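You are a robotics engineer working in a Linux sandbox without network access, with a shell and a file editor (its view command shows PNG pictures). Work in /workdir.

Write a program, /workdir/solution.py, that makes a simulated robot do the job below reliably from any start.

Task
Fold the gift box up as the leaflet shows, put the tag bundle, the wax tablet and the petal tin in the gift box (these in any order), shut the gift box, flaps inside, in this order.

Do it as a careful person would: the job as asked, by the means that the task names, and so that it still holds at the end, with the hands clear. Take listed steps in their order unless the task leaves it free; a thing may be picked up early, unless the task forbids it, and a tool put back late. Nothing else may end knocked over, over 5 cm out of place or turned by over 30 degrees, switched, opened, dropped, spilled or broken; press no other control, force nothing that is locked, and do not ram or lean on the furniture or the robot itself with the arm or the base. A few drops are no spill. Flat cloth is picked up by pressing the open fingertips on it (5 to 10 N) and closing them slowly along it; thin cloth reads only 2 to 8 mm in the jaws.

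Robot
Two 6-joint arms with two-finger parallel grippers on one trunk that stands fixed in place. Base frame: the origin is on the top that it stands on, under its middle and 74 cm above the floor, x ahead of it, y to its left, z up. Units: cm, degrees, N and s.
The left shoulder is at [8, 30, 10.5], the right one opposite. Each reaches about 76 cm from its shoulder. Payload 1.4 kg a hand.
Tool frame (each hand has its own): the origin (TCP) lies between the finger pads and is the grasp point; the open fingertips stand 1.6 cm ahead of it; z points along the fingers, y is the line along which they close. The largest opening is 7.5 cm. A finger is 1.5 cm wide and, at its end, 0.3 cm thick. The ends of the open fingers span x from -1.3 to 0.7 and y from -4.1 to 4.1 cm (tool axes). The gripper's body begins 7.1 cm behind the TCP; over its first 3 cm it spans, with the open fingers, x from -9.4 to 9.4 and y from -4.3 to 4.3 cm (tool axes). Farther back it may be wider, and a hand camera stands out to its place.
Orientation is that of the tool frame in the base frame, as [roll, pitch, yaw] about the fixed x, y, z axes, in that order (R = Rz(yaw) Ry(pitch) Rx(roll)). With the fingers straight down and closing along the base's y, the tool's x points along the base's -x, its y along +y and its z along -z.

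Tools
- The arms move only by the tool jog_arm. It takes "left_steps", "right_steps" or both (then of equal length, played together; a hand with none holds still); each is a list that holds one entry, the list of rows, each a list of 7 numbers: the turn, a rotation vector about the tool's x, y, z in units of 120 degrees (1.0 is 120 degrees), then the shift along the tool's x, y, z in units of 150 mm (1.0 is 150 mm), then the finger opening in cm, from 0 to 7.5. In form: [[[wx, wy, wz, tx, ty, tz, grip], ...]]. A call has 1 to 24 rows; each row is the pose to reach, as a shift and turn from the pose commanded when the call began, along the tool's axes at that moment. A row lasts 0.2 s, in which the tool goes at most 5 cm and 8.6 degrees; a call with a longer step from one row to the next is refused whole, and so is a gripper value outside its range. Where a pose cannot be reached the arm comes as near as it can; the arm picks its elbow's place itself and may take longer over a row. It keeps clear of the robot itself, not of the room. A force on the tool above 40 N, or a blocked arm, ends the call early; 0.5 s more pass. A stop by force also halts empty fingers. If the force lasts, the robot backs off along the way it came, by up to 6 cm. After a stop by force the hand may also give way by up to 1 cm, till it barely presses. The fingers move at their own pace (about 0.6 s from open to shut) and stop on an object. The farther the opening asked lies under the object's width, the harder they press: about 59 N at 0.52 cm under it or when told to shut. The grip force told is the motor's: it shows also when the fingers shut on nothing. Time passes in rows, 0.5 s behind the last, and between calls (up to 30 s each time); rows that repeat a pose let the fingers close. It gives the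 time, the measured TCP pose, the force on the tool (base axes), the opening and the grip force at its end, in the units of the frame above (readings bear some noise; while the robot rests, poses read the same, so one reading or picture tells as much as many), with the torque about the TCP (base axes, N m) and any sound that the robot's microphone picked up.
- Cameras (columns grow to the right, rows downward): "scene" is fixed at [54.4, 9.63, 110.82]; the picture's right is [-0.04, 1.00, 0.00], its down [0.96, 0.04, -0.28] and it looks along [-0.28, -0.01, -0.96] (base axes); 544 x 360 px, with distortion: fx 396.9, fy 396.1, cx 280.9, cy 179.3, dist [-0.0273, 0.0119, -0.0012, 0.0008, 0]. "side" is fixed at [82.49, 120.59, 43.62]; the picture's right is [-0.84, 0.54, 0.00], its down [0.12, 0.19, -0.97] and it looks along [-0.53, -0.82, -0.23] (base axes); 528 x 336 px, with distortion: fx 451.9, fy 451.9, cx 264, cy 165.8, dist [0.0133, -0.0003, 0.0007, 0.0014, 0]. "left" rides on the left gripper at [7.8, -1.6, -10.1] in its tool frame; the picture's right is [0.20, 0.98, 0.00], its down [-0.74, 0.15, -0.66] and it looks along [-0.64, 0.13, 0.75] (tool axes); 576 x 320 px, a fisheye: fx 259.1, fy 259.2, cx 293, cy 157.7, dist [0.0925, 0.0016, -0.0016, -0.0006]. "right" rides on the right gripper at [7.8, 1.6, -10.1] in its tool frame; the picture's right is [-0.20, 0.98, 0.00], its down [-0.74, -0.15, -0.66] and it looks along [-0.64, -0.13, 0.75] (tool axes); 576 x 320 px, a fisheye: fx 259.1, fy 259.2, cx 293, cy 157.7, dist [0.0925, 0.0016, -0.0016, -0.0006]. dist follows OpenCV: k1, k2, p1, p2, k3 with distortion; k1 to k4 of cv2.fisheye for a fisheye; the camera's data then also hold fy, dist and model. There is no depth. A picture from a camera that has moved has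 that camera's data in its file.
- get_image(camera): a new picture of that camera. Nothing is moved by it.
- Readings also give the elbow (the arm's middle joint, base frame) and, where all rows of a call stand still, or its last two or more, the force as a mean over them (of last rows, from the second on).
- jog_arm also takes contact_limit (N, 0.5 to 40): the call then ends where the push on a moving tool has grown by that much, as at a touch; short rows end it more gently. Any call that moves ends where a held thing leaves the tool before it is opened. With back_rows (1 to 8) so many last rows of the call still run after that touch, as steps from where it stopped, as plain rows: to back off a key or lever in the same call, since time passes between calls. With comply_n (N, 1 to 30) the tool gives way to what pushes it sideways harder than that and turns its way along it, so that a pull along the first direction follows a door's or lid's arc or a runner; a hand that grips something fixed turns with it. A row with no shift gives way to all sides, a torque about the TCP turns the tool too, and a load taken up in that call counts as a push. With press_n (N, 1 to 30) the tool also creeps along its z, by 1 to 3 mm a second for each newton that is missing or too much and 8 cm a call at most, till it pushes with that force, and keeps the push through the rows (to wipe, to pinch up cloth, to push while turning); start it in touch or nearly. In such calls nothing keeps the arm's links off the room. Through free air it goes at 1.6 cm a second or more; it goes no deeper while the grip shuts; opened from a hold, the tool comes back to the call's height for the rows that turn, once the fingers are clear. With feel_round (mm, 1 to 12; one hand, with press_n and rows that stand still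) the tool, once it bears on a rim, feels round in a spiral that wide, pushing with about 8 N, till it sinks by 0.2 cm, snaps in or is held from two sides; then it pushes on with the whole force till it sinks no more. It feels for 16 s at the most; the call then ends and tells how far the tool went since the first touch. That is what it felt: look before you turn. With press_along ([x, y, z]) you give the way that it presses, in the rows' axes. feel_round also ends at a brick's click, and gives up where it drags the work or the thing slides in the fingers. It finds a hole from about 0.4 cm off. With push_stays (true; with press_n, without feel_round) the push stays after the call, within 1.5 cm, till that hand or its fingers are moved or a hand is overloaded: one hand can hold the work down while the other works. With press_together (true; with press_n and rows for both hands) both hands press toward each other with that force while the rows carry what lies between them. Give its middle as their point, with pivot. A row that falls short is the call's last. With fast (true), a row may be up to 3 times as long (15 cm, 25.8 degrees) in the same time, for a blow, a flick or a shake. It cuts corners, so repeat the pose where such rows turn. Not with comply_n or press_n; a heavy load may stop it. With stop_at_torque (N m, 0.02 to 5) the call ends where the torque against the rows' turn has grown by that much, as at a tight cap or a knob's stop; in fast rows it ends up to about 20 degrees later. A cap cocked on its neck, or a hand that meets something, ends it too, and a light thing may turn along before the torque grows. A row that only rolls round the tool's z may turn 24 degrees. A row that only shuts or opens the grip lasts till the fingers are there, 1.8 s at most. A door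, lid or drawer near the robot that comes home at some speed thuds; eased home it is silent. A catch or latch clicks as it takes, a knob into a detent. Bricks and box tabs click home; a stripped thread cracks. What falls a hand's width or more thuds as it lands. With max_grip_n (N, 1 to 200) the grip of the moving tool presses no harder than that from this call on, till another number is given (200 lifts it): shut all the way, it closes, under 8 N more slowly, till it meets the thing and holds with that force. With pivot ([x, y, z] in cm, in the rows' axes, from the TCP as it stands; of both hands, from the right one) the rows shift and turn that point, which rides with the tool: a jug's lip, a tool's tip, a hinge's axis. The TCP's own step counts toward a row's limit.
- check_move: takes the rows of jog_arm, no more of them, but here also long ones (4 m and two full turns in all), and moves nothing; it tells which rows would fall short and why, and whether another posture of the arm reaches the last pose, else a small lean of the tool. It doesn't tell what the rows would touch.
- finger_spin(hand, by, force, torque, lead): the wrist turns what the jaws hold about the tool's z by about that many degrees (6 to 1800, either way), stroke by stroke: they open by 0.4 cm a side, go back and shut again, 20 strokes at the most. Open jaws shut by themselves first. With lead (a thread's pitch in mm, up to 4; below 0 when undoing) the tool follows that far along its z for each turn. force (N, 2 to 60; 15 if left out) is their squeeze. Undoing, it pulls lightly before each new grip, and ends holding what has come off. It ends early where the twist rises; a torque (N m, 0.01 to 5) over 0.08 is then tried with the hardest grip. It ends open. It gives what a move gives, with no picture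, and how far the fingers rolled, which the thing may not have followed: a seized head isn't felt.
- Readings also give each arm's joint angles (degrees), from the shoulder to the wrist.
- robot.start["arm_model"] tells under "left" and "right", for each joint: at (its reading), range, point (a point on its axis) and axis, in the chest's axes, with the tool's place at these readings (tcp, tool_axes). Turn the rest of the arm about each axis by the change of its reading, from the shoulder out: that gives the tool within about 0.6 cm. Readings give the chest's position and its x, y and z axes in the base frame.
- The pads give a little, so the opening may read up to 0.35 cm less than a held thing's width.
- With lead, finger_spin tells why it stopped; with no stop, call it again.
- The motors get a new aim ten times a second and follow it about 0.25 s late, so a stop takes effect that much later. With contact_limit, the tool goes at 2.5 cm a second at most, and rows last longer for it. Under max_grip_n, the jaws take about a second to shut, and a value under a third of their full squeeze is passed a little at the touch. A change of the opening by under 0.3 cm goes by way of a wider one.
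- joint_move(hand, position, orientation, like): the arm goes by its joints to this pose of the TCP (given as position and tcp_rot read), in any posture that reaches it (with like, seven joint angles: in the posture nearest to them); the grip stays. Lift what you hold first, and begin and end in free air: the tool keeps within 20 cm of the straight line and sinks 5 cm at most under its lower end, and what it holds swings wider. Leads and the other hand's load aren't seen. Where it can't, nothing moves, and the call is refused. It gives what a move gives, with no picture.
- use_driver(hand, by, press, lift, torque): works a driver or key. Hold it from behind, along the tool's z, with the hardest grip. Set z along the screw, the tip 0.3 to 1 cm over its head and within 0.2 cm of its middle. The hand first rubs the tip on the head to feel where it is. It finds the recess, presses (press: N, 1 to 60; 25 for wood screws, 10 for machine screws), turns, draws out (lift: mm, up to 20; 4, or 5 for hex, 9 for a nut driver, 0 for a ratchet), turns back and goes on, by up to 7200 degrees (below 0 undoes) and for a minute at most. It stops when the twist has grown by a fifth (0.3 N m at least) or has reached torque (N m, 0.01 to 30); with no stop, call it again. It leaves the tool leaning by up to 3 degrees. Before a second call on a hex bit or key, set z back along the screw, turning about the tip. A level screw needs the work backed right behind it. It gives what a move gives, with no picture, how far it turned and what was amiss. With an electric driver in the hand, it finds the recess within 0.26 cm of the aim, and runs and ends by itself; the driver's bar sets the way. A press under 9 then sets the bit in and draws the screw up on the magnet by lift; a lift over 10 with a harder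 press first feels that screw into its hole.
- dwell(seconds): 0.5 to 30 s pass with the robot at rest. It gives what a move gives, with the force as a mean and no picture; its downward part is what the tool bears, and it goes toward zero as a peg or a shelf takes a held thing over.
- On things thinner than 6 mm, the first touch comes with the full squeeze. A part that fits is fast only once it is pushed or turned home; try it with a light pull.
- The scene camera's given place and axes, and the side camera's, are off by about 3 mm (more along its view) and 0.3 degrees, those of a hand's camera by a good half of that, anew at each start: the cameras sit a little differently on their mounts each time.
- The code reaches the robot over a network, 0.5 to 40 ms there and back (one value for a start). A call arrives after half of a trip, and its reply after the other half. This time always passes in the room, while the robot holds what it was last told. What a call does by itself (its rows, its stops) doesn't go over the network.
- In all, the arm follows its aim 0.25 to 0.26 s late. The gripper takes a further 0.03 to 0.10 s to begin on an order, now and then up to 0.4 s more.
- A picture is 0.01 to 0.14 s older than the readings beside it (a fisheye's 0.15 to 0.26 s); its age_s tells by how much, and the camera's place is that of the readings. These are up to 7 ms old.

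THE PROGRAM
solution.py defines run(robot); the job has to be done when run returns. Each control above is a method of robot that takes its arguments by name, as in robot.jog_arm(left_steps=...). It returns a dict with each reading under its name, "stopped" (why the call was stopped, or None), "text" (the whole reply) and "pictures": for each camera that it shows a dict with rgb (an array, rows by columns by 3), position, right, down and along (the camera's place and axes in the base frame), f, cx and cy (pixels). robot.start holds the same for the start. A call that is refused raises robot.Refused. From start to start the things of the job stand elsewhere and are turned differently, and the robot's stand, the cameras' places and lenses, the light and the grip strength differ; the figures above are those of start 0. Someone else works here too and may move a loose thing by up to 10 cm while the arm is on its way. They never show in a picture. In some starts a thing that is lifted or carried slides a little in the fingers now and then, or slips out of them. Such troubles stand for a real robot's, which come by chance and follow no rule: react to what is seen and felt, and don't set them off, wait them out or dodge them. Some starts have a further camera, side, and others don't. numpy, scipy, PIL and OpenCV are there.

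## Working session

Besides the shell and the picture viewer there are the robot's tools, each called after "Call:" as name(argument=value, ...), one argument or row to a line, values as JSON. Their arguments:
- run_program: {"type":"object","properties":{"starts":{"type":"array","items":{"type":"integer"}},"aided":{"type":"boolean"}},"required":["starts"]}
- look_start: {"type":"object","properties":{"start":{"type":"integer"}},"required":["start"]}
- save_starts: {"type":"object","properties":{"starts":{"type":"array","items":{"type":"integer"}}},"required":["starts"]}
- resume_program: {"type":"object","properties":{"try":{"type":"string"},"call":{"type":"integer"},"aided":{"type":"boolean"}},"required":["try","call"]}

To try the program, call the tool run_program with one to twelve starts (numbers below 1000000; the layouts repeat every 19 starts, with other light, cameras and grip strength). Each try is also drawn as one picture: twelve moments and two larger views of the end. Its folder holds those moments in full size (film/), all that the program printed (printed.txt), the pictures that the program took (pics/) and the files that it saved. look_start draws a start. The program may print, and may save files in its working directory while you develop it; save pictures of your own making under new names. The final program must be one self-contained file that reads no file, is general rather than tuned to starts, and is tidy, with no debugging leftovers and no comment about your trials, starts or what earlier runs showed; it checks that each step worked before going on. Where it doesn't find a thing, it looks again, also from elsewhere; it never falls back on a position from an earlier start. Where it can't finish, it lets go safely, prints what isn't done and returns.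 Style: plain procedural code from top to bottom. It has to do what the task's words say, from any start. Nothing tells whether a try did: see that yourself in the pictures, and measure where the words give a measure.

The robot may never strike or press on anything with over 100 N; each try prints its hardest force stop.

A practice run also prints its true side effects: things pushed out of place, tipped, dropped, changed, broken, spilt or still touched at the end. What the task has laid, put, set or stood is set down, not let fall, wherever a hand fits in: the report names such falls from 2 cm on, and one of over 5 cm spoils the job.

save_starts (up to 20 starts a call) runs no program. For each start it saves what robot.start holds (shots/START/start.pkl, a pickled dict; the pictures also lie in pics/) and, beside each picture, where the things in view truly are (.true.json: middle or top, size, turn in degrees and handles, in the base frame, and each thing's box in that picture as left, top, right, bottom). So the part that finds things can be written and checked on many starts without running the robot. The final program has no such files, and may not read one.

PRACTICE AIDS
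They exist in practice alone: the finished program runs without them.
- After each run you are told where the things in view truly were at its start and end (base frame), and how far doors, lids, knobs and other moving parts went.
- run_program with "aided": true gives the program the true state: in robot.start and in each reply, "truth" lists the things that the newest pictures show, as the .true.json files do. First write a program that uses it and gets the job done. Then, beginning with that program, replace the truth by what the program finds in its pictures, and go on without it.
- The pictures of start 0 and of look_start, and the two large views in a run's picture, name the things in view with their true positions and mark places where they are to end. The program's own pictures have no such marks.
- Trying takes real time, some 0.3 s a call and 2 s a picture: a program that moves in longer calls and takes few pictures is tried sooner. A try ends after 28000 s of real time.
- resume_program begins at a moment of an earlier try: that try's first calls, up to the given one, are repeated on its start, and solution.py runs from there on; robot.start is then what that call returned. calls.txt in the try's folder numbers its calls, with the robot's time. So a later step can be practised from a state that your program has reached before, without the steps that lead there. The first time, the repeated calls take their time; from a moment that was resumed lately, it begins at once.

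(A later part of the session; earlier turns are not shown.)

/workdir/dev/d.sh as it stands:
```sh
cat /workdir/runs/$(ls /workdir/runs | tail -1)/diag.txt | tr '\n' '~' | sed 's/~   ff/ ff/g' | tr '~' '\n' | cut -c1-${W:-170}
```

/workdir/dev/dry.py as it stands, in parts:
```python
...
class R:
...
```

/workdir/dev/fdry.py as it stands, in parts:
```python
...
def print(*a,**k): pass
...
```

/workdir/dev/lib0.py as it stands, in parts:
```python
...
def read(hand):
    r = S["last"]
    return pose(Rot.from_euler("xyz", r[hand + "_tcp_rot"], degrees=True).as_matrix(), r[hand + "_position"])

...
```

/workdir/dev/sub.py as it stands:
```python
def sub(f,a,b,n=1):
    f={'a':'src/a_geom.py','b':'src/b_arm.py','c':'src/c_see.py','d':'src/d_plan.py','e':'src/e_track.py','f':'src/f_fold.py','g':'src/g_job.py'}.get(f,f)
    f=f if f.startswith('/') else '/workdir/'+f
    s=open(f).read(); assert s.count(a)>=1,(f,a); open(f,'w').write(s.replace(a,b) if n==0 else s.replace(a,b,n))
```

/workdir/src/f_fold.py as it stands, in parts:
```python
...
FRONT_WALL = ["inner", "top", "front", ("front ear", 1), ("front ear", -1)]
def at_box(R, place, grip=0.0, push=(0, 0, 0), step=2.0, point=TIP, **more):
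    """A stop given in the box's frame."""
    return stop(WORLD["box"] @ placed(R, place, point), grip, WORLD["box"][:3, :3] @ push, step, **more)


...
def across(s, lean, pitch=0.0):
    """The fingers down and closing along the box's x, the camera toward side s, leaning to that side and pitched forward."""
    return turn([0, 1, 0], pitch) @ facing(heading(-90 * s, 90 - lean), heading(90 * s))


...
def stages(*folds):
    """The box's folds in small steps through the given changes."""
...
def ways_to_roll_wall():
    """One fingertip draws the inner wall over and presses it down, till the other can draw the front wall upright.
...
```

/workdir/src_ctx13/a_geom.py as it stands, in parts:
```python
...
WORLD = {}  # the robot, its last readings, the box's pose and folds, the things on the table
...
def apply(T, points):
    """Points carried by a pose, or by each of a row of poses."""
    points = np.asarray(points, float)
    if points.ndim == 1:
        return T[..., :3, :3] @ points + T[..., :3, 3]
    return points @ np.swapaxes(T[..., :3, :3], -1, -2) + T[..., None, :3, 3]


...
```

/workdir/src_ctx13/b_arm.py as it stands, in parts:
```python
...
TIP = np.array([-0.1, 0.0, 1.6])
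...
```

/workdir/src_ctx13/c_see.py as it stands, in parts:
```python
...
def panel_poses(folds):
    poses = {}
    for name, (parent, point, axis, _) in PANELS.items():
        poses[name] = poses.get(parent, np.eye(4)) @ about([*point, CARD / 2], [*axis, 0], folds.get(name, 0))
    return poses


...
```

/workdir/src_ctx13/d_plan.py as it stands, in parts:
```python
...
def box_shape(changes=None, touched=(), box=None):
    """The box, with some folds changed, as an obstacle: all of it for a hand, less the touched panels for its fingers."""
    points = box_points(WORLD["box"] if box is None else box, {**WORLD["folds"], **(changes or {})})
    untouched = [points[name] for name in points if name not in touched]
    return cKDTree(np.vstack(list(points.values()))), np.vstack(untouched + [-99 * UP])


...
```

Call:
resume_program(
  try="066_start63",
  call=318,
  aided=true,
)

```text
start 63: the program ran to its end; ended at 931 s after 29 calls; force stops 0; side effects: none; picture: runs/069_start63/film.png
truly, at the start (base frame, cm): gift box middle [18.5, -9.0, 0.2], turned 89.0 degrees; tag bundle middle [24.5, -36.4, 0.8], turned -45.0 degrees; gift box inside top [18.3, -9.0, 0.3], turned 89.0 degrees; wax tablet middle [17.9, -48.0, 0.8], turned -111.0 degrees; petal tin middle [17.5, 13.9, 0.9], turned -156.0 degrees; gift box left front ear middle [26.8, -20.5, 0.2], turned to -0.0 degrees (shut 90.0, open 0.0); gift box inner wall middle [31.8, -9.3, 0.2], turned to -0.0 degrees (shut 90.0, open 0.0); gift box wall top middle [29.4, -9.3, 0.2], turned to -0.0 degrees (shut 90.0, open 0.0); gift box left side middle [18.2, -20.3, 0.2], turned to 0.0 degrees (shut 90.0, open 0.0); gift box front wall middle [26.9, -9.2, 0.2], turned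 to -0.0 degrees (shut 90.0, open 0.0); gift box right front ear middle [27.3, 2.1, 0.2], turned to -0.0 degrees (shut 90.0, open 0.0); gift box left back ear middle [9.8, -20.1, 0.2], turned to 0.0 degrees (shut 90.0, open 0.0); gift box right side middle [18.7, 2.3, 0.2], turned to 0.0 degrees (shut 90.0, open 0.0); gift box back wall middle [10.0, -8.8, 0.2], turned to -0.0 degrees (shut 90.0, open 0.0); gift box left lid wing middle [1.6, -18.9, 0.2], turned to 0.0 degrees (shut 90.0, open 0.0); gift box right back ear middle [10.4, 2.5, 0.2], turned to 0.0 degrees (shut 90.0, open 0.0)
truly, at the end (base frame, cm): gift box middle [29.8, 0.0, 0.2], turned 93.0 degrees; tag bundle middle [24.5, -36.4, 0.8], turned -45.0 degrees; gift box inside top [29.7, 0.0, 0.3], turned 93.0 degrees; wax tablet middle [17.9, -48.0, 0.8], turned -111.0 degrees; petal tin middle [23.8, 20.2, 0.9], turned -111.0 degrees; gift box left side middle [30.3, -9.3, 2.3], turned to 83.8 degrees (shut 90.0, open 0.0); gift box right front ear middle [35.7, 7.0, 2.5], turned to 83.4 degrees (shut 90.0, open 0.0); gift box right side middle [29.4, 9.4, 2.3], turned to 84.8 degrees (shut 90.0, open 0.0); gift box left front ear middle [36.4, -6.4, 2.6], turned to 83.4 degrees (shut 90.0, open 0.0); gift box left back ear middle [24.0, -7.3, 2.5], turned to 83.0 degrees (shut 90.0, open 0.0); gift box inner wall middle [36.5, 0.4, 4.9], turned to 63.1 degrees (shut 90.0, open 0.0); gift box wall top middle [38.6, 0.5, 3.9], turned to 47.3 degrees (shut 90.0, open 0.0); gift box right back ear middle [23.2, 6.6, 2.5], turned to 82.0 degrees (shut 90.0, open 0.0); gift box front wall middle [37.4, 0.4, 1.9], turned to 53.1 degrees (shut 90.0, open 0.0); gift box left lid wing middle [13.8, -11.1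, 0.2], turned to 0.4 degrees (shut 90.0, open 0.0); gift box right lid wing middle [12.7, 9.5, 0.2], turned to 0.4 degrees (shut 90.0, open 0.0)
truly, parts that move: gift box left front ear turns from 90 (shut) to 0 (open) degrees: -0 at the start, -0 to 100.9 on the way, 83.4 at the end; gift box inner wall turns from 90 (shut) to 0 (open) degrees: -0 at the start, -0 to 117.8 on the way, 63.1 at the end; gift box wall top turns from 90 (shut) to 0 (open) degrees: -0 at the start, -0 to 75.7 on the way, 47.3 at the end; gift box left side turns from 90 (shut) to 0 (open) degrees: 0 at the start, 0 to 90.2 on the way, 83.8 at the end; gift box front wall turns from 90 (shut) to 0 (open) degrees: -0 at the start, -0 to 91.9 on the way, 53.1 at the end; gift box right front ear turns from 90 (shut) to 0 (open) degrees: -0 at the start, -0 to 100.8 on the way, 83.4 at the end; gift box left back ear turns from 90 (shut) to 0 (open) degrees: 0 at the start, 0 to 83 on the way, 83 at the end; gift box right side turns from 90 (shut) to 0 (open) degrees: 0 at the start, 0 to 90.2 on the way, 84.8 at the end
Not done: test.
cpu 23 calls 29 time 931
```

```bash
cd /workdir; sh dev/d.sh
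```

```text
PLAN lock the inner wall 1.51 | r az90 dip66 cam-90 fingers 1.4 | l az-16 dip50 cam82 | gap 2.9
[325] see  0.97 slr(-0.0 0.1 0.3) sll(0.0 -0.1 0.1) ERR box(0.25 -0.25 0.0)
[327]   4: box(-0.2 0.2 -0.0) FE+=84 FE-=87 BE+=82 BE-=83 S+=84 S-=84 FW=56 WT=50 IW=64 | r tip(9.5 -2.0 5.1) d(0.9 0.3 0.3) F(8 3 4) w4.99
[328]   5: box(-0.2 0.2 -0.0) FE+=88 FE-=90 FW=59 | r tip(9.2 -2.0 5.1) d(0.7 0.3 0.9) F(7 1 7) w4.98
[329]   6: box(-0.2 0.2 -0.0) S+=90 S-=90 WT=56 IW=66 | r tip(8.8 -2.1 4.7) d(1.0 0.2 0.7) F(7 1 12) w4.57
[330]   7: box(-0.2 0.2 -0.0) FE-=89 FW=57 | r tip(8.5 -2.1 4.5) d(0.7 0.1 1.6) F(3 -2 21) w3.65
[331]   8: box(-0.2 0.2 -0.0) | r tip(8.0 -2.2 4.6) d(2.7 0.0 1.2) F(10 -2 17) w3.34
[332]   9: box(-0.2 0.3 -0.0) FE+=88 | r tip(7.8 -2.2 4.4) d(2.6 0.0 1.6) F(4 -4 21) w3.14
[333]   10: box(-0.2 0.3 -0.0) FE-=88 WT=57 | r tip(7.7 -2.2 4.0) d(2.3 0.1 2.1) F(4 -4 26) w2.72
[334]   11: box(-0.2 0.3 0.1) | r tip(7.5 -2.2 4.0) d(1.9 0.1 2.6) F(3 -5 23) w2.29
[335]   12: box(-0.2 0.4 -0.0) | r tip(7.5 -2.0 4.3) d(1.7 0.4 3.2) F(-2 -5 23) w1.68
[336]   13: box(-0.2 0.4 0.3) FE+=88 FW=55 WT=59 IW=64 | r tip(7.1 -2.0 4.6) d(1.1 0.4 3.4) F(-7 -5 11) w0.32
   FAILED
[347] see FW,WT,IW,BE+,BE- 0.98 FW=54 WT=50 IW=61 BE+=83 BE-=86 slr(0.0 -0.0 0.3) sll(0.1 0.1 -0.3) ERR box(0.18 -0.17 -0.0)
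[347] after lock the inner wall: box(-0.2 0.2 0.0) FE+=83 FE-=83 BE+=82 BE-=83 S+=85 S-=84 FW=53 WT=47 IW=63
Not done: test.
cpu 23 calls 29 time 931
```

```bash
cd /workdir; cat src/b_arm.py; cat src/dbg.py
```

```text
# ---------------------------------------------------------------- the arms

JOINTS = [0, 1, 3, 4, 5, 6]
STIFFNESS = np.radians([80, 80, 80, 10, 10, 10])         # N m per degree of lag
FRICTION = np.array([0.42, 0.9, 0.9, 0.75, 0.62, 0.58])  # degrees that a joint trails its aim
MOST_LAG = 26                                            # degrees that the tool may trail its aim without counting as blocked
PLAY = 0.18                                              # degrees that a link trails its motor
DRAG = np.array([0, 0, 0, 0.7, 0, 0])                    # rows that it trails the others
SAG = np.array([0, 0.08, 0.28, 0.15, 0.15, 0])           # degrees per N m, unseen by the motors
SQUARE = np.array([0.0, 0, 90, 90, 90, 0])               # the posture with every axis along one of the base's
LINK_MIDDLES = (np.eye(6) + np.eye(6, k=1))[:5] / 2
BORNE = np.triu(np.ones((6, 6))) * [0, 1.5, 1.0, 0.45, 0.4, 0.7]  # kg of each link that each joint bears
WIDE = 7.5
TIP = np.array([-0.1, 0.0, 1.6])


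def set_up_arm(hand, start):
    model = start["arm_model"][hand]
    chest = pose(np.array(start["chest axes"]).T, start["chest position"])
    tool = pose(Rotation.from_matrix(np.array(model["tool_axes"]).T).as_matrix(), model["tcp"])
    ARM[hand] = arm = {
        "points": apply(chest, model["point"])[JOINTS],
        "axes": np.array([unit(chest[:3, :3] @ model["axis"][j]) for j in JOINTS]),
        "zero": np.array(model["at"])[JOINTS],
        "home": np.array(model["at"])[JOINTS],
        "range": np.maximum(np.array(model["range"])[JOINTS], [[-360], [-70], [-360], [-360], [-360], [-360]]),
        "tool": chest @ tool,
        "push": np.zeros(3),
        "lead": np.zeros(6),
        "slack": np.zeros(6),
        "grip": WIDE,
        "failed": [],
        "stuck": np.zeros((0, 6)),
        "told": read_pose(hand),
    }
    tool, points, axes = chain(hand, SQUARE)
    points[:, 1] = points[0, 1]
    arm.update(zero=SQUARE, tool=tool, points=points, axes=np.round(axes))
    arm["mount"] = inverse(read_pose(hand)) @ given_camera(start["pictures"][hand])
    arm["home load"] = weight_load(hand, arm["home"])
    arm["aim"] = read_joints(hand)
    set_errors(hand, np.zeros(15))


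def link_motions(hand, q):
    """How each link of the ideal arm has moved from the square posture."""
    arm = ARM[hand]
    return list(itertools.accumulate(map(about, arm["points"], arm["axes"], np.moveaxis(q - arm["zero"], -1, 0)), np.matmul))


def chain(hand, q):
    """Tool pose, joint points and joint axes of the ideal arm."""
    arm, links = ARM[hand], link_motions(hand, q)
    return (links[-1] @ arm["tool"], np.stack([apply(T, point) for T, point in zip(links, arm["points"])], -2),
            np.stack([T[..., :3, :3] @ axis for T, axis in zip(links, arm["axes"])], -2))


def solve_chain(hand, T):
    """Joint angles of the ideal arm for the tool pose T. Out of reach, they lie beyond the joints' stops."""
    arm = ARM[hand]
    base, shoulder, elbow, bend, swivel, roll = arm["points"]
    wrist = np.r_[roll[:2], swivel[2]]
    upper, fore, short = (complex(v[2], v[0]) for v in (elbow - shoulder, bend - elbow, wrist - bend))
    D = T @ inverse(arm["tool"])
    x, y, z = np.moveaxis(apply(D, wrist) - base, -1, 0)
    swung = np.degrees(np.arctan2(y, x))
    M = turn(UP, -swung) @ D[..., :3, :3]
    pitch = np.arctan2(M[..., 0, 2], M[..., 2, 2])
    span = z + 1j * np.hypot(x, y) - complex(*(shoulder - base)[[2, 0]]) - short * np.exp(1j * pitch)
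    cosine = (np.abs(span) ** 2 - abs(upper) ** 2 - abs(fore) ** 2) / (2 * abs(upper * fore))
    third = np.where(cosine < 0.98, np.arccos(np.clip(cosine, -1, 1)), -2) - np.angle(fore / upper)
    second = np.angle(span / (upper + fore * np.exp(1j * third)))
    angles = np.stack([np.radians(swung), second, third, pitch - second - third,
                       -np.arcsin(np.clip(M[..., 1, 2], -1, 1)), np.arctan2(M[..., 1, 0], M[..., 1, 1])], -1)
    return SQUARE + np.degrees(angles) * np.sign(arm["axes"].sum(1))


def weight_load(hand, q):
    """Torque of the arm's own weight on each joint, N m."""
    T, points, axes = chain(hand, q)
    centres = np.concatenate([LINK_MIDDLES @ points, apply(T, [[-4, 0, -9]])], -2)
    moments = BORNE @ centres - BORNE.sum(1)[:, None] * points
    return 0.0981 * (moments[..., 0] * axes[..., 1] - moments[..., 1] * axes[..., 0])


def set_errors(hand, errors):
    """errors: six joint offsets, the tool's shift in the home posture, and the camera's slip on its mount."""
    arm = ARM[hand]
    arm["errors"] = errors
    arm["shift"] = chain(hand, arm["home"])[0][:3, 3] - chain(hand, arm["home"] + errors[:6])[0][:3, 3] + errors[6:9]


def unseen(hand, q):
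    arm = ARM[hand]
    return arm["errors"][:6] + arm["slack"] + SAG * (weight_load(hand, q) - arm["home load"])


def true_pose(hand, q):
    """Where the tool truly is when the motors read q."""
    return shifted(ARM[hand]["shift"]) @ chain(hand, q + unseen(hand, q))[0]


def joints_for(hand, T):
    """What the motors must read for the tool to be truly at T."""
    q = solve_chain(hand, shifted(-ARM[hand]["shift"]) @ T)
    return q - unseen(hand, q)


def room(hand, q):
    """Degrees from q to the nearest stop of a joint."""
    return np.minimum(q - ARM[hand]["range"][:, 0], ARM[hand]["range"][:, 1] - q).min(-1)


def read_pose(hand):
    readings = WORLD["readings"]
    R = Rotation.from_euler("xyz", readings[hand + "_tcp_rot"], degrees=True).as_matrix()
    return pose(R, readings[hand + "_position"])


def read_joints(hand):
    return solve_chain(hand, read_pose(hand))


def where(hand):
    return true_pose(hand, read_joints(hand))


def aimed(hand):
    return true_pose(hand, ARM[hand]["aim"])


def note(reply):
    WORLD["readings"].update(reply)
    WORLD["clicks"] += str(reply.get("heard")).count("click")
    return reply


def fill_in(paths, step, spin, least=1):
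    """Poses along straight lines through the given ones, `step` cm and `spin` degrees apart at most, and how far along each is."""
    paths = np.array(paths)
    gaps = np.array([between(path[:-1], path[1:]) for path in paths])
    sizes = np.maximum(np.linalg.norm(gaps[..., :3], axis=2) / step, np.linalg.norm(gaps[..., 3:], axis=2) / spin)
    counts = np.ceil(np.maximum(sizes.max(0), least) - 0.01).astype(int)
    parts = [(k, (i + 1) / count) for k, count in enumerate(counts) for i in range(count)]
    return [np.array([path[k] @ nudge(own[k] * t) for k, t in parts]) for path, own in zip(paths, gaps)], np.sum(parts, 1)


def levers(hand, q):
    """How far the fingertips go for a radian of each joint."""
    T, points, axes = chain(hand, q)
    return np.cross(axes, apply(T, TIP)[..., None, :] - points)


def lag_for(hand, qs, pushes):
    """How far the soft joints must be told beyond their places for the fingertips to push like that, or as hard as they can."""
    lags = (levers(hand, qs) * np.asarray(pushes)[:, None]).sum(2) / 100 / STIFFNESS
    return lags / np.maximum(1, np.abs(lags[:, 1:4].sum(1, keepdims=True)) / MOST_LAG)


def halted():
    """Note that a move has failed, so that the next begins where the arms are."""
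    for hand in HANDS:
        ARM[hand].update(aim=read_joints(hand), lead=np.zeros(6), push=np.zeros(3))
    return False


def send(poses, grips, **options):
    """Tell both arms their poses and openings, row by row.
    Card that springs from the jaws stops a call, and so may a joint that sticks; the rest is then sent again."""
    reasons = "left the tool|was blocked;"
    while len(grips[0]):
        poses, along = fill_in([[ARM[hand]["told"], *own] for hand, own in zip(HANDS, poses)], 4.5, 7.5)
        grips, steps, done = np.clip(grips, 0, WIDE)[:, np.ceil(along - 1.001).astype(int)], {}, 24
        for hand, own, grip in zip(HANDS, poses, grips):
            moves = between(ARM[hand]["told"], own[:done])
            steps[hand + "_steps"] = [np.c_[moves[:, 3:] / 120, moves[:, :3] / 15, grip[:done]].tolist()]
        try:
            reply = note(WORLD["robot"].jog_arm(**steps, **options))
        except WORLD["robot"].Refused:
            return halted()
        short = re.search(r"(\w+) hand out of reach.*?row (\d+)", reply["text"])
        for hand, own in zip(HANDS, poses):
            last = own[:int(short[2]) if short else done][-1]
            held_up = short and short[1] == hand and not ARM[hand]["push"].any()
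            ARM[hand]["told"] = read_pose(hand) if reply["stopped"] or held_up else last
        if reply["stopped"] or short:
            passing = re.search(r"in row (\d+).*(%s)" % reasons, reply["text"])
            if not passing or "leant on" in reply["text"]:
                return halted()
            done, reasons = int(passing[1]) - 1, "left the tool"
        poses, grips = [own[done:] for own in poses], grips[:, done:]
    return True


def play(rows, **options):
    """Run rows of joint angles, openings and pushes. Each joint is led by its friction and by the lag that gives the push."""
    count = len(next(iter(rows.values()))[0])
    poses, grips = ({hand: [ARM[hand][key]] * count for hand in HANDS} for key in ("told", "grip"))
    for hand, (qs, grips[hand], pushes) in rows.items():
        leads = [ARM[hand]["lead"]]
        for change in np.diff(qs, axis=0, prepend=[read_joints(hand)]):
            leads.append(np.clip(leads[-1] + 6 * change, -FRICTION, FRICTION))
        poses[hand] = chain(hand, qs + leads[1:] + lag_for(hand, qs, pushes) + DRAG * np.diff(qs, axis=0, append=qs[-1:]))[0]
        ARM[hand].update(aim=qs[-1], lead=leads[-1], push=pushes[-1], grip=grips[hand][-1])
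    return send(list(poses.values()), list(grips.values()), **options)


def stop(T, grip, push=(0, 0, 0), step=2.0, **more):
    """A point of a hand's path: its pose, its opening, the force it exerts, and the cm a row on the way there."""
    return {"pose": T, "grip": grip, "push": np.array(push, float), "step": step, **more}


def here(hand):
    return stop(aimed(hand), ARM[hand]["grip"], ARM[hand]["push"])


def follow(paths, rest=0, **options):
    """Move hands together in straight lines through the stops of their paths."""
    poses, grips, pushes, steps = (np.array([[point[key] for point in [here(hand)] + path] for hand, path in paths.items()])
                                   for key in ("pose", "grip", "push", "step"))
    ramps = np.maximum(1, np.linalg.norm(np.diff(pushes, axis=1), axis=2).max(0) / 5)
    poses, along = fill_in(poses, steps[:, 1:], 5, ramps)
    keep, marks, rows = np.minimum(np.arange(len(along) + rest), len(along) - 1), np.arange(grips.shape[1]), {}
    for k, hand in enumerate(paths):
        qs = joints_for(hand, poses[k][keep])
        if room(hand, qs).min() < 0:
            return False
        rows[hand] = (qs, np.interp(along[keep], marks, grips[k]),
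                      np.array([np.interp(along[keep], marks, part) for part in pushes[k].T]).T)
    return play(rows, **options)


def missing_push(hand, axes):
    """The force that would bring the fingertips from where they are to where they should be, along those axes."""
    arms = levers(hand, ARM[hand]["aim"]) * axes
    softness = arms.T @ (arms / STIFFNESS[:, None]) * np.radians(0.01) + 0.08 * np.eye(3)
    return np.linalg.solve(softness, (apply(aimed(hand), TIP) - apply(where(hand), TIP)) * axes)


def holds(hand, width):
    return width[0] < WORLD["readings"][hand + "_width"] < width[1]


def work(paths, **options):
    """Run paths side by side. A stop of the first may ask to `rest` some rows, `wait` some seconds, `insist` with up to so many N,
    begin a stroke only `unless` so many clicks were heard, or check the `width` that the jaws hold. False if cut short or that check fails."""
    worker, first = next(iter(paths)), 0
    extra = {hand: np.zeros(3) for hand in paths}
    for last, point in enumerate(paths[worker], 1):
        if WORLD["clicks"] >= point.get("unless", np.inf) and not ARM[worker]["push"].any():
            first = last
        if first == last or last < len(paths[worker]) and not {"rest", "insist"} & set(point):
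            continue
        most = point.get("insist", 0)
        extra = {hand: more * most / max(np.max(most), np.linalg.norm(more), 1) for hand, more in extra.items()}
        parts = {hand: [dict(each, push=each["push"] + extra[hand]) for each in paths[hand][first:last]] for hand in paths}
        done = follow(parts, point.get("rest", 0), **options)
        tell("  %d" % last, *paths)  # DEV
        if not done or not holds(worker, point.get("width", (-9, 99))):
            return False
        if "wait" in point:
            note(WORLD["robot"].dwell(seconds=point["wait"]))
        extra = {hand: more + missing_push(hand, np.sign(most)) for hand, more in extra.items()}
        first = last
    return True


def swing(hand, way, grip, rest=1):
    """Move a hand by its joints through the postures of `way`."""
    way = np.array([ARM[hand]["aim"], *way])
    fine = np.vstack([np.linspace(a, b, 9) for a, b in zip(way, way[1:])])
    poses = chain(hand, fine)[0]
    gaps = between(poses[:-1], poses[1:])
    rows = np.r_[0, np.cumsum(np.maximum(np.linalg.norm(gaps[:, :3], axis=1) / 3, np.linalg.norm(gaps[:, 3:], axis=1) / 5.5))]
    count = int(rows[-1]) + 1
    times = np.r_[0.4, np.arange(1, count), count - 0.4, [count] * (rest + 1)] * rows[-1] / count
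    qs = np.array([np.interp(times, rows, joint) for joint in fine.T]).T
    return play({hand: (qs, np.full(len(qs), float(grip)), np.zeros((len(qs), 3)))})

import pickle, time, os
np.set_printoptions(precision=2, suppress=True, linewidth=170)
LOG=[]; TRUTH={}; OBS=[]
def note(reply):
    WORLD["readings"].update(reply)
    WORLD["clicks"] = WORLD.get("clicks",0) + str(reply.get("heard")).count("click")
    if reply.get("truth"): TRUTH.update({x["name"]:x for x in reply["truth"]})
    LOG.append({"n":len(LOG)+1+WORLD.get("n0",0),"r":reply,"arm":{h:dict(ARM[h]) for h in ARM},"world":{k:(dict(v) if isinstance(v,dict) else v) for k,v in WORLD.items() if k not in("robot","readings")}})
    extra=[l for l in reply["text"].split("\n") if not l.startswith(("time","left_","right_","chest","left joints","right joints","stops so far","hardest press","taken","every row"))]
    if extra: print("   [%d]"%LOG[-1]["n"],"; ".join(extra).replace("out of reach, approached as far as the arm can","short")[:200])
    return reply
SHORT = {"right front ear": "FE+", "left front ear": "FE-", "right back ear": "BE+", "left back ear": "BE-", "right side": "S+", "left side": "S-", "front wall": "FW", "wall top": "WT", "inner wall": "IW", "back wall": "BW", "lid": "LID", "lid flap": "FLAP", "right lid wing": "W+", "left lid wing": "W-"}
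PIV={'back wall':(-6.25,0),'front wall':(6.25,0),'left side':(0,-9.15),'right side':(0,9.15)}
def true_box(truth=None):
    t={x['name']:x for x in (truth or WORLD["readings"].get("truth",[]))}; a=[];b=[]
    for n,p in PIV.items():
        if 'gift box '+n in t: a.append(complex(*p)); b.append(complex(*t['gift box '+n]['pivot'][:2]))
    if len(a)<2:
        if 'gift box' in t: return on_table(*t['gift box']['centre'][:2],t['gift box']['yaw']-90)
        return WORLD["box"]
    a=np.array(a);b=np.array(b); r=np.sum((b-b.mean())*np.conj(a-a.mean())); r/=abs(r); c=b.mean()-r*a.mean()
    return on_table(c.real,c.imag,np.degrees(np.angle(r)))
TOLD={}
def tell(label,*hands,full=False):
    t={x["name"]:x for x in WORLD["readings"].get("truth",[])}
    B=true_box(); D=inverse(WORLD["box"])@B
    out="[%d] %s:"%(len(LOG)+WORLD.get("n0",0),label)
    if max(abs(D[0,3]),abs(D[1,3]),abs(yaw_of(D))/6)>0.12: out+=" box(%.1f %.1f %.1f)"%(D[0,3],D[1,3],yaw_of(D))
    if "gift box" in t and t["gift box"]["tilt"]: out+=" tilt%g"%t["gift box"]["tilt"]
    for n,s in SHORT.items():
        if "gift box "+n in t:
            a=t["gift box "+n]["now"]
            if abs(a-(0 if full else TOLD.get(s,0)))>0.9: out+=" %s=%.0f"%(s,a); TOLD[s]=a
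    for h in hands:
        f=lambda v:"(%s)"%" ".join("%.1f"%x for x in v)
        p=apply(inverse(B)@where(h),TIP)
        out+=" | %s tip%s d%s F%s"%(h[0],f(p),f(p-apply(inverse(B)@aimed(h),TIP)),"(%.0f %.0f %.0f)"%tuple(B[:3,:3].T@WORLD["readings"][h+"_wrist_force"]))
        if 0.05<WORLD["readings"][h+"_width"]<7.3: out+=" w%.2f"%WORLD["readings"][h+"_width"]
    print(out)
def save_state(name):
    pickle.dump({"arm":ARM,"world":{k:v for k,v in WORLD.items() if k not in("robot","readings")},"n":len(LOG)+WORLD.get("n0",0)},open("state_%s.pkl"%name,"wb"))
    print("STATE",name,"at call",len(LOG)+WORLD.get("n0",0))
def load_state(robot,blob):
    import base64
    d=pickle.loads(base64.b64decode(blob))
    ARM.update({h:{"failed":[],"stuck":np.zeros((0,6)),"slack":np.zeros(6),**a} for h,a in d["arm"].items()}); WORLD.update(d["world"]); WORLD.update(robot=robot,readings=dict(robot.start),n0=d["n"])
def dump(robot):
    pickle.dump({"log":LOG,"obs":OBS,"start":robot.start},open("log.pkl","wb"))
def chk(label,hand,Ts,grip,other=None,ogrip=0):
    q=joints_for(hand,np.reshape(Ts,(-1,4,4))); o=OTHER[hand]
    oq=ARM[o]['aim'] if other is None else joints_for(o,other)
    b=arm_balls(hand,q,grip)
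    print("%s: room %.0f self %.1f other %.1f/%.1f table %.1f"%(label,room(hand,q).min(),self_gap(hand,q,grip),gap(b,arm_balls(o,oq,ogrip)),gap(arm_balls(hand,q,grip,False),arm_balls(o,oq,ogrip,False)),(b[:,4:HAND,2]-b[:,4:HAND,3]).min()),q[room(hand,q).argmin()].round(0))
TRUE_NAME={"right front ear":("front ear",1),"left front ear":("front ear",-1),"right back ear":("back ear",1),"left back ear":("back ear",-1),"right side":("side",1),"left side":("side",-1),"front wall":"front","wall top":"top","inner wall":"inner","back wall":"back","lid":"lid","lid flap":"flap","right lid wing":("wing",1),"left lid wing":("wing",-1)}
def true_folds():
    return {TRUE_NAME[x["name"][9:]]:x["now"] for x in WORLD["readings"].get("truth",[]) if x["name"][9:] in TRUE_NAME}
def show(label,cost,paths):
    out="PLAN %s %.2f"%(label,cost); bw=[]
    for h,path in (paths or {}).items():
        qs=joints_for(h,np.array([p["pose"] for p in path])); bw.append(both_ways(h,path))
        T=inverse(WORLD["box"])@path[min(1,len(path)-1)]["pose"]; z=T[:3,2]
        out+=" | %s az%.0f dip%.0f cam%.0f"%(h[0],np.degrees(np.arctan2(z[1],z[0])),np.degrees(np.arcsin(np.clip(-z[2],-1,1))),yaw_of(T))+"".join(" %s %.1f"%m for m in margins(h,path,qs) if m[1]<1.5)
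    if len(bw)==2: out+=" | gap %.1f"%arms_gap(*bw)
    print(out); return paths
def why(l,h,opts,n=2):
    R=[]
    for c,p in opts:
        qs=joints_for(h,np.array([x['pose'] for x in p])); m=dict(margins(h,p,qs)); R.append((sum(strain(v) for v in m.values())-min(m['joints'],0),c,m,qs))
    for t,c,m,qs in sorted(R,key=lambda r:r[0])[:n]:
        print('WHY',l,h[0],'%.1f c=%.2f'%(t,c),' '.join('%s %.1f'%kv for kv in m.items() if kv[1]<1),qs[0].astype(int),qs[room(h,qs).argmin()].astype(int))
NAME={v:SHORT[k] for k,v in TRUE_NAME.items()}
def true_things():
    return {n:shifted(t['foot_top_z'][0]*UP)@on_table(*t['centre'][:2],t['yaw']+90) for n,t in TRUTH.items() if n in THINGS}
def checked(pictures,loose,expected,before,seen):
    OBS.append({'pics':[p['n'] for p in pictures],'loose':loose,'before':before,'world':{k:expected[k] for k in ('box','folds','things')}})
    out="[%d] see %s%s %.2f"%(pictures[-1]['n'],"" if seen else "UNSEEN ",",".join(NAME.get(k,k[:3]) for k in loose),outline_share(pictures))
    out+="".join(" %s=%.0f"%(NAME[k],WORLD['folds'][k]) for k in loose if k in FOLDS)
    D=inverse(expected['box'])@WORLD['box']
    if np.hypot(*D[:2,3])>0.5 or abs(yaw_of(D))>2: out+=" moved(%.1f %.1f %.1f)"%(D[0,3],D[1,3],yaw_of(D))
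    for p in pictures:
        if p['camera'] in HANDS and len(pictures)<4:
            out+=" sl%s(%.1f %.1f %.1f)"%(p['camera'][0],*(WORLD['box'][:3,:3].T@(np.radians(p['slack'])@levers(p['camera'],p['joints']))))
    if TRUTH:
        D=inverse(true_box())@WORLD['box']; out+=" ERR box(%.2f %.2f %.1f)"%(D[0,3],D[1,3],yaw_of(D))
        out+="".join(" %s %.0f/%.0f"%(NAME[k],WORLD['folds'][k],v) for k,v in true_folds().items() if abs(v-WORLD['folds'][k])>5)
        for n,T in true_things().items():
            if n in WORLD['things']:
                D=inverse(T)@WORLD['things'][n]
                if n in loose or np.hypot(*D[:2,3])>0.7: out+=" %s(%.1f %.1f %.0f)"%(n[:3],D[0,3],D[1,3],yaw_of(D))
    print(out)
```

```bash
cd /workdir; grep -n "def ways_to_roll_wall" -A36 src_ctx12/f_fold.py; cat dev/lk.py | head -40; python3 dev/lk.py '052*' '059*' '066*' 2>&1 | tail -50 | cut -c1-200
```

```text
195:def ways_to_roll_wall():
196-    """One fingertip draws the inner wall over and down; the jaws then pinch both walls, and slide down them to push the tabs home.
197-    Unless these click, the jaws slide down again, then more firmly, and at last press on the wall's top."""
198-    folds = stages({}, {"front": 90, "top": 70}, {"top": 90, "inner": 90})
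199-    shape = box_shape(touched=FRONT_WALL)
200-    top, inner = WORLD["folds"]["top"], WORLD["folds"]["inner"]
201-    spots = [apply(panel_poses({"front": front, "top": top + more, "inner": inner})["inner"], [13.8, 0, 0])[::2]
202-             for front, more in ((WORLD["folds"]["front"], 0), (62, 3), (80, 8), (90, 20))]
203-    way = [(spots[0][0] + 1.2, 10, 5, 0, 0), (*spots[0] + [1.2, 0.2], 5, 0, 0), (*spots[1], 5, 1, 0), (*spots[2], 5, 2, 0), (*spots[3], 5, 3, 2),
204-           (2.6, min(4.9, spots[3][1]), 5, 2, 6)]
205-    if top + inner > 100:
206-        x, _, z = apply(panel_poses(WORLD["folds"])["front"], [9.6, 0, 0])
207-        way = [(x - 4.8, 10, WIDE, 0, 0), (x - 4.8, max(z, 1), WIDE, 0, 0), (1.5, 2.8, 7, 2, 0), (-0.4, 3.4, 7, 4, 0), (0.2, 3.9, 6.4, 4, 0)]
208-    way += [(2.7, 3.8, 4.6, 0, 8), (3.0, 2.8, 3.7, 0, 9), (3.6, 1.9, 3.0, 0, 9), (4.2, 1.4, 2.3, 0, 6), (4.7, 1.1, 1.7, 0, 3)]
209-    pinch = [(5.9, 1.2, 0.2, 0), (5.5, 1.2, 0.2, 0), (6.3, 1.2, 0.2, 0), (5.9, 1.2, 0.87, 0), (5.9, 0.7, 0.87, 12),
210-             (6.1, 0.5, 0.87, 18), (5.9, 0.6, 0.87, 0)]
211-    again = [(4.7, 1.1, 3.6, 0), (5.6, 1.1, 1.8, 0), *pinch, (5.9, 1, 1.5, 0), (5.9, 2.4, 1.5, -4), (5.9, 2.2, 0.78, 0), (5.9, 1.6, 0.78, 13),
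212-             (5.9, 1, 0.78, 20), (6.1, 0.6, 0.78, 22), (5.7, 0.6, 0.78, 22), (5.9, 0.8, 0.78, 0)]
213-    for hand in nearest_first(WORLD["box"][:3, 3]):
214-        s, options = SIDE[hand], []
215-        for lean, y in itertools.product((0, 12, 24, 36), (0, 2)):
216-            R = across(s, lean)
217-            path = [at_box(R, [x, y * s, z], grip, [-back, 0, -down], 0.8, TIP - R[0] * grip / 2, shape=shape) for x, z, grip, back, down in way]
218-            for k, point in enumerate(path[3:]):
219-                point.update(insist=np.array([1, 1, 6]) if k in (2, 3) else 6)
220-            path += [at_box(R, [x, y * s, z], grip, -down * UP, rest=1, width=(0.6, 2.2)) for x, z, grip, down in pinch]
221-            path += [at_box(R, [x, y * s, z], grip, -down * UP, rest=1, unless=2) for x, z, grip, down in again]
222-            path += [at_box(R, [5.9, y * s, 1.3], 3.0, rest=1, shape=shape), at_box(R, [5.9, y * s, 7], 3.0, rest=0)]
223-            options.append((lean / 100 + y / 10, path + pressing_home(path[-1], unless=2)))
224-        yield {hand: options, OTHER[hand]: holding(OTHER[hand], [(-3, -2 * s), (-3, -5 * s), (-1.5, -5 * s)], folds)}
225-
226-
227-def handling(motions):
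228-    """Options for gripping the double front wall and taking the tray through a motion: a cost, and poses with a downward push."""
229-    shape = box_shape(touched=FRONT_WALL)
230-    for (cost, motion), s, lean, y in itertools.product(motions, (1, -1), (0, 15, 30, 45), (0, 4)):
231-        grip = placed(across(s, lean), [5.9, y * s, 2.3], TIP)
# lk.py GLOBS : lock attempts, stage by stage
import glob,re,sys,pickle
for g in sys.argv[1:]:
  for d in sorted(glob.glob('/workdir/runs/'+g+'*')):
    try: L={e['n']:e for e in pickle.load(open(d+'/log.pkl','rb'))['log']}
    except Exception: continue
    on=False; out=''
    for l in open(d+'/diag.txt'):
        if l.startswith('PLAN'): on=l.startswith('PLAN lock'); out=d[-11:].replace('start','')+' '+' '.join(l.split('|')[1].split()[0:3:2]) if on and '|' in l else ''; last=None
        m=re.match(r'\[(\d+)\] +(\d+):',l)
        if on and m:
            t={x['name'][9:]:x.get('now') for x in L[int(m[1])]['r'].get('truth',[])}
            if 'wall top' in t and 'inner wall' in t:
                v=(t['wall top'],t['inner wall'])
                if last is None or max(abs(v[0]-last[0]),abs(v[1]-last[1]))>2.5:
                    if v[1]>30: out+=' %s:%.0f/%.0f'%(m[2],*v)
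                    last=v
        if on and 'click' in l: out+=' '+'C'*l.count('click')
        if on and '40 N' in l: out+=' F40'
        if on and 'after lock' in l: print(out); on=False
/052_0 r dip66 8:94/44 9:96/50 10:77/84 11:74/92 12:70/111 16:77/103 20:79/100 CC
052_20 l dip66 7:64/39 8:97/39 9:96/52 10:76/85 11:77/91 12:70/111 17:73/108 20:74/104 25:79/101 CC
052_21 r dip66 8:49/86 9:18/118 10:59/100 11:61/110 12:64/116 16:69/111 19:54/83 20:63/107 21:67/113 24:70/110 28:54/83 29:61/107 30:65/115 33:68/111 37:60/90 38:41/65
052_21 r dip54 4:41/65 6:45/77 7:41/95 8:52/100 9:58/102 10:61/108 11:65/115 15:69/111 18:51/90 19:57/110 20:63/117 23:66/113 27:52/88 28:55/112 29:61/118 32:66/114 36:64/96 37:41/65
052_21 l dip54 4:41/65 6:45/78 7:8/117 8:-1/126 10:1/130 11:56/123 14:59/120 18:43/99 19:53/114 20:58/121 23:58/116 24:61/119 27:47/93 28:46/120 29:58/122 33:61/118 36:54/101 37:29/70
052_21 l dip66 4:40/81 5:30/71 8:22/86 9:24/88 12:29/89
052_22 l dip78
052_22 l dip90 9:98/48 10:98/58 11:70/108 15:75/104 CC 16:81/99
052_25 l dip78 7:61/41 8:97/41 9:98/49 10:81/77 11:72/95 12:70/110 CC 16:80/101
052_26 l dip66 7:59/32 8:65/34 9:98/51 10:95/64 11:74/95 12:69/111 17:76/104 CC 25:80/100
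052_27 l dip66 8:75/71 9:85/65 10:76/84 11:75/92 12:69/111 16:75/105 19:76/102 CC 25:81/100
052_28 l dip78 8:98/36 9:98/46 10:97/55 11:93/64 12:69/111 15:69/104 18:69/109 19:65/74 20:73/95 21:69/111 26:79/101 CC
052_31 l dip66 8:99/30 9:98/48 10:97/59 11:80/84 12:70/110 CC 17:82/98
052_37 l dip66 9:99/50 10:98/58 11:82/82 12:70/110 27:77/104 CC 34:81/99
059_40 l dip66 8:97/42 9:97/50 10:96/62 11:70/108 15:73/107 16:79/102 CC
059_42 l dip66 8:32/102 9:61/88 10:68/96 11:71/98 12:70/110 16:77/103 25:80/100 CC F40
059_43 r dip78 8:98/36 9:98/46 10:97/58 11:81/82 12:70/111 CC 16:80/100
059_49 l dip66 8:96/42 9:97/52 10:97/60 11:82/80 12:70/110 16:78/101
059_49 l dip54 4:79/100 CC 15:82/99
059_50 l dip66 9:98/50 10:97/60 11:81/83 12:70/110 CC 17:82/98
059_51 l dip66 8:98/40 9:98/49 10:97/59 11:87/73 12:70/110 CC 16:81/100
059_52 l dip78 9:68/72 10:67/90 11:70/98 12:69/111 16:72/108 25:75/105 CC 31:80/100 F40
059_53 l dip66 7:68/45 8:73/68 9:73/76 10:72/88 11:73/97 12:69/111 16:72/108 20:66/102 21:69/111 26:72/108 34:78/103 40:80/99 CC
059_54 l dip66 8:96/35 9:98/51 10:84/78 11:70/108 14:69/111 CC 16:82/99
059_55 r dip66 9:98/45 10:98/56 11:90/68 12:69/111 15:70/106 CC 17:82/98
059_56 l dip66 8:98/33 9:98/45 10:98/56 11:88/70 12:70/110 17:77/103 24:79/100 CC
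066_57 r dip66 8:99/34 9:99/45 10:98/57 11:84/76 12:69/111 16:76/104 CC 17:82/99
066_58 l dip66 8:99/32 9:98/46 10:97/58 11:91/67 12:70/110 24:70/107 28:72/99 29:73/96 30:70/110 CC 32:80/100
066_60 l dip78
066_60 l dip78 9:98/43 10:98/57
066_60 l dip78
066_60 l dip90 4:67/32 5:70/37 8:81/44 9:94/50 11:96/60 12:81/84 14:77/90 17:75/93 19:69/71 20:80/86 21:70/110 24:70/105 25:70/108 30:69/111 33:73/107 34:78/103 CC 40:81/98
066_62 r dip78 9:99/45 10:98/58 11:86/75 12:69/111 CC 17:83/98
066_63 l dip66 7:76/44 8:45/87 9:18/118 10:55/104 11:66/103 12:69/111 15:70/108 19:57/82 20:61/107 21:71/110 38:48/64 39:49/68 40:51/73 42:47/63
066_63 r dip54 4:46/62 6:40/80 7:7/116 8:-2/124 10:53/116 11:58/121 15:62/118 18:45/94 19:53/113 20:58/121 26:61/118 27:60/111 28:55/112 29:60/120 35:55/101 36:29/70 37:32/74 38:36/81 39:38/86 41:29/6
066_63 r dip66 4:37/77 5:29/70 8:14/91 9:19/94
066_63 r dip54 4:36/75 5:29/69 8:16/94
066_64 l dip78 9:99/43 10:98/56 11:90/68 12:68/112 15:75/104
066_64 l dip54 4:77/101 CC 17:81/100
066_65 l dip78 8:99/32 9:98/50 10:97/58 11:74/93 12:71/110 15:77/102 CC 16:81/99
066_66 l dip78 7:58/46 8:97/44 9:76/74 10:83/78 11:77/90 12:71/109 17:74/106 CC 25:80/100
066_67 l dip66 8:52/79 9:65/84 10:71/93 11:76/93 12:69/111 19:62/77 20:69/100 21:69/112 24:70/109 25:74/107 CC 34:80/101
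066_69 l dip66
066_69 l dip78
066_69 l dip90 7:67/33 8:98/35 9:98/50 10:87/74 11:75/93 12:69/111 15:70/108 F40
066_69 l dip54 4:51/61 6:51/72 7:46/89 8:66/87 9:70/93 10:70/99 11:68/112 15:72/107 18:74/104 31:77/104 F40
066_71 l dip78 8:98/33 9:98/50 10:97/60 11:69/112 15:70/108 17:80/101 CC
066_72 r dip66 8:93/39 9:80/70 10:88/72 11:78/87 12:70/111 19:63/79 20:71/99 21:69/111 25:76/104 CC 32:80/101
```

```bash
cd /workdir; pkill -f dryall; pkill xargs; pkill -f dev/dry.py; python3 - <<'E'
import re
s=open('src/f_fold.py').read()
a=s.index('def ways_to_roll_wall'); b=s.index('    pinch = [(5.9, 1.2, 0.2, 0)')
s=s[:a]+'''def ways_to_roll_wall():
    """One fingertip draws the inner wall over and presses it down. A wall that has sprung open lies too flat for that:
    the hand is then pitched, so that its other fingertip first draws the front wall upright.
    The jaws close on both walls, and slide down them to push the tabs home.
    Unless these click, the jaws slide down again, then more firmly, and at last press on the wall's top."""
    folds, now = stages({}, {"front": 90, "top": 70}, {"top": 90, "inner": 90}), WORLD["folds"]
    shape, sprung = box_shape(touched=FRONT_WALL), now["top"] + now["inner"] > 80
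    if sprung:
        x = apply(panel_poses(now)["front"], [10.55, 0, 0])[0] - 2.5
        way = [(x, 10, 3.8, 0, 0), (x, 7, 3.8, 0, 0), (x, 4.6, 3.8, 0, 1), (x - 0.9, 4.6, 3.6, 2, 1),
               (3.2, 4.6, 3.4, 4, 0), (3.4, 4.3, 3.2, 3, 2), (3.4, 3.8, 3.2, 1, 8)]
    else:
        spots = [apply(panel_poses({**now, "front": front, "top": now["top"] + more})["inner"], [13.8, 0, 0])[::2]
                 for front, more in ((now["front"], 0), (62, 3), (80, 8), (90, 20))]
        way = [(spots[0][0] + 1.2, 10, 5, 0, 0), (*spots[0] + [1.2, 0.2], 5, 0, 0), (*spots[1], 5, 1, 0), (*spots[2], 5, 2, 0),
               (*spots[3], 5, 3, 2), (2.8, min(4.8, spots[3][1]), 4.6, 2, 6), (3.2, 3.7, 3.7, 0, 8)]
    way += [(3.3, 3.4, 3.4, 0, 8), (3.4, 2.8, 3.2, 0, 9), (3.7, 1.9, 2.8, 0, 9), (4.2, 1.4, 2.3, 0, 6), (4.7, 1.1, 1.7, 0, 3)]
'''+s[b:]
s=s.replace('''            R = across(s, lean)
            path = [at_box(R, [x, y, z], grip, [-back, 0, -down], 0.8, TIP - R[0] * grip / 2, shape=shape) for x, z, grip, back, down in way]
''','''            R = across(s, lean)
            path = [at_box(across(s, lean, np.interp(z, [2.8, 4.6], [0, 20 * sprung])), [x, y, z], grip, [-back, 0, -down], 0.8,
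                           TIP - R[0] * grip / 2, shape=shape) for x, z, grip, back, down in way]
''')
open('src/f_fold.py','w').write(s)
E
cat > /tmp/t.py <<'E'
import glob
exec(''.join(open(f).read() for f in sorted(glob.glob('/workdir/src/[a-m]_*.py'))))
print(apply(panel_poses({"front": 90})["front"], [10.55, 0, 0]))
E
python3 /tmp/t.py; dev/mk.sh x56 066_start63 318; cat dev/w.py; python3 dev/w.py 066_start63 318 'TRAY[-1]'
```

```text
[6.4  0.   4.45]
# w.py RUN CALL 'step expr' : why a step has no plan in the state at that call
exec(open('/workdir/dev/off.py').read())
def goto(run,n):
    for e in replay(run):
        if e['n']>=n: break
def whystep(step):
    for o in step['ways']():
        o={h:list(v) for h,v in o.items()}
        for h in o: why(step['label'][:10],h,o[h])
        print('  ->',choose(o)[0])
if __name__=='__main__' and len(sys.argv)>3:
    goto(sys.argv[1],int(sys.argv[2])); print(WORLD['box'][:2,3],yaw_of(WORLD['box']),WORLD['bounds'],WORLD['open'],{k:v[:2,3] for k,v in WORLD['things'].items()},WORLD['table'][:2,3])
    whystep(eval(sys.argv[3]))
[29.93 -0.13] 2.5577148692539398 (np.float64(-39.98362628012024), np.float64(-58.5), np.float64(88.9735781990064)) {1: np.True_, -1: np.False_} {'tag bundle': array([ 24.5, -36.5]), 'wax tablet': array([ 18.5, -48. ]), 'petal tin': array([23.61, 20.11])} [30.98  0.14]
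WHY lock the i r 1.0 c=0.36 joints 0.6 [ 30  41  55  81  47 -53] [ 30  41  55  81  47 -53]
WHY lock the i r 1.1 c=0.56 joints 0.6 [ 28  39  58  81  47 -56] [ 28  39  58  81  47 -56]
WHY lock the i l 0.1 c=0.00  [53 12 98 54 89  1] [53 12 98 54 89  1]
WHY lock the i l 0.1 c=0.00  [58 16 93 59 99  1] [58 16 93 59 99  1]
  -> 1.889972680758348
WHY lock the i l 0.7 c=0.36  [ 30  36  63  73  49 -45] [ 30  36  63  73  49 -45]
WHY lock the i l 0.7 c=0.56  [ 27  34  66  74  48 -48] [ 27  34  66  74  48 -48]
WHY lock the i r 0.1 c=0.00  [51 11 99 54 88  0] [51 11 99 54 88  0]
WHY lock the i r 0.1 c=0.00  [57 15 95 58 98  0] [57 15 95 58 98  0]
  -> 1.6175402490823623
```

Call:
resume_program(
  try="066_start63",
  call=318,
  aided=true,
)

```text
start 63: the program ran to its end; ended at 1121 s after 94 calls; force stops 0; side effects: none; picture: runs/070_start63/film.png
truly, at the start (base frame, cm): gift box middle [18.5, -9.0, 0.2], turned 89.0 degrees; tag bundle middle [24.5, -36.4, 0.8], turned -45.0 degrees; gift box inside top [18.3, -9.0, 0.3], turned 89.0 degrees; wax tablet middle [17.9, -48.0, 0.8], turned -111.0 degrees; petal tin middle [17.5, 13.9, 0.9], turned -156.0 degrees; gift box left front ear middle [26.8, -20.5, 0.2], turned to -0.0 degrees (shut 90.0, open 0.0); gift box inner wall middle [31.8, -9.3, 0.2], turned to -0.0 degrees (shut 90.0, open 0.0); gift box wall top middle [29.4, -9.3, 0.2], turned to -0.0 degrees (shut 90.0, open 0.0); gift box left side middle [18.2, -20.3, 0.2], turned to 0.0 degrees (shut 90.0, open 0.0); gift box front wall middle [26.9, -9.2, 0.2], turned to -0.0 degrees (shut 90.0, open 0.0); gift box right front ear middle [27.3, 2.1, 0.2], turned to -0.0 degrees (shut 90.0, open 0.0); gift box left back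 ear middle [9.8, -20.1, 0.2], turned to 0.0 degrees (shut 90.0, open 0.0); gift box right side middle [18.7, 2.3, 0.2], turned to 0.0 degrees (shut 90.0, open 0.0); gift box back wall middle [10.0, -8.8, 0.2], turned to -0.0 degrees (shut 90.0, open 0.0); gift box left lid wing middle [1.6, -18.9, 0.2], turned to 0.0 degrees (shut 90.0, open 0.0); gift box right back ear middle [10.4, 2.5, 0.2], turned to 0.0 degrees (shut 90.0, open 0.0)
truly, at the end (base frame, cm): gift box middle [56.4, -44.9, -68.3], turned 139.0 degrees; tag bundle middle [24.5, -36.4, 0.8], turned -45.0 degrees; gift box inside top [56.5, -44.8, -68.5], turned 139.0 degrees; wax tablet middle [17.9, -48.0, 0.8], turned -111.0 degrees; petal tin middle [23.8, 20.2, 0.9], turned -111.0 degrees
truly, parts that move: gift box left front ear turns from 90 (shut) to 0 (open) degrees: -0 at the start, -0 to 99.9 on the way, 83.8 at the end; gift box inner wall turns from 90 (shut) to 0 (open) degrees: -0 at the start, -0 to 110.4 on the way, 108.1 at the end; gift box wall top turns from 90 (shut) to 0 (open) degrees: -0 at the start, -0.7 to 70.1 on the way, 6 at the end; gift box left side turns from 90 (shut) to 0 (open) degrees: 0 at the start, 0 to 88.2 on the way, 83.3 at the end; gift box front wall turns from 90 (shut) to 0 (open) degrees: -0 at the start, -0 to 90.1 on the way, 34 at the end; gift box right front ear turns from 90 (shut) to 0 (open) degrees: -0 at the start, -0 to 96.4 on the way, 81.5 at the end; gift box left back ear turns from 90 (shut) to 0 (open) degrees: 0 at the start, 0 to 83 on the way, 82.9 at the end; gift box right side turns from 90 (shut) to 0 (open) degrees: 0 at the start, 0 to 88.2 on the way, 83.8 at the end
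Not done: could not see what came of trying to lock the inner wall.
cpu 212 calls 94 time 1121
```

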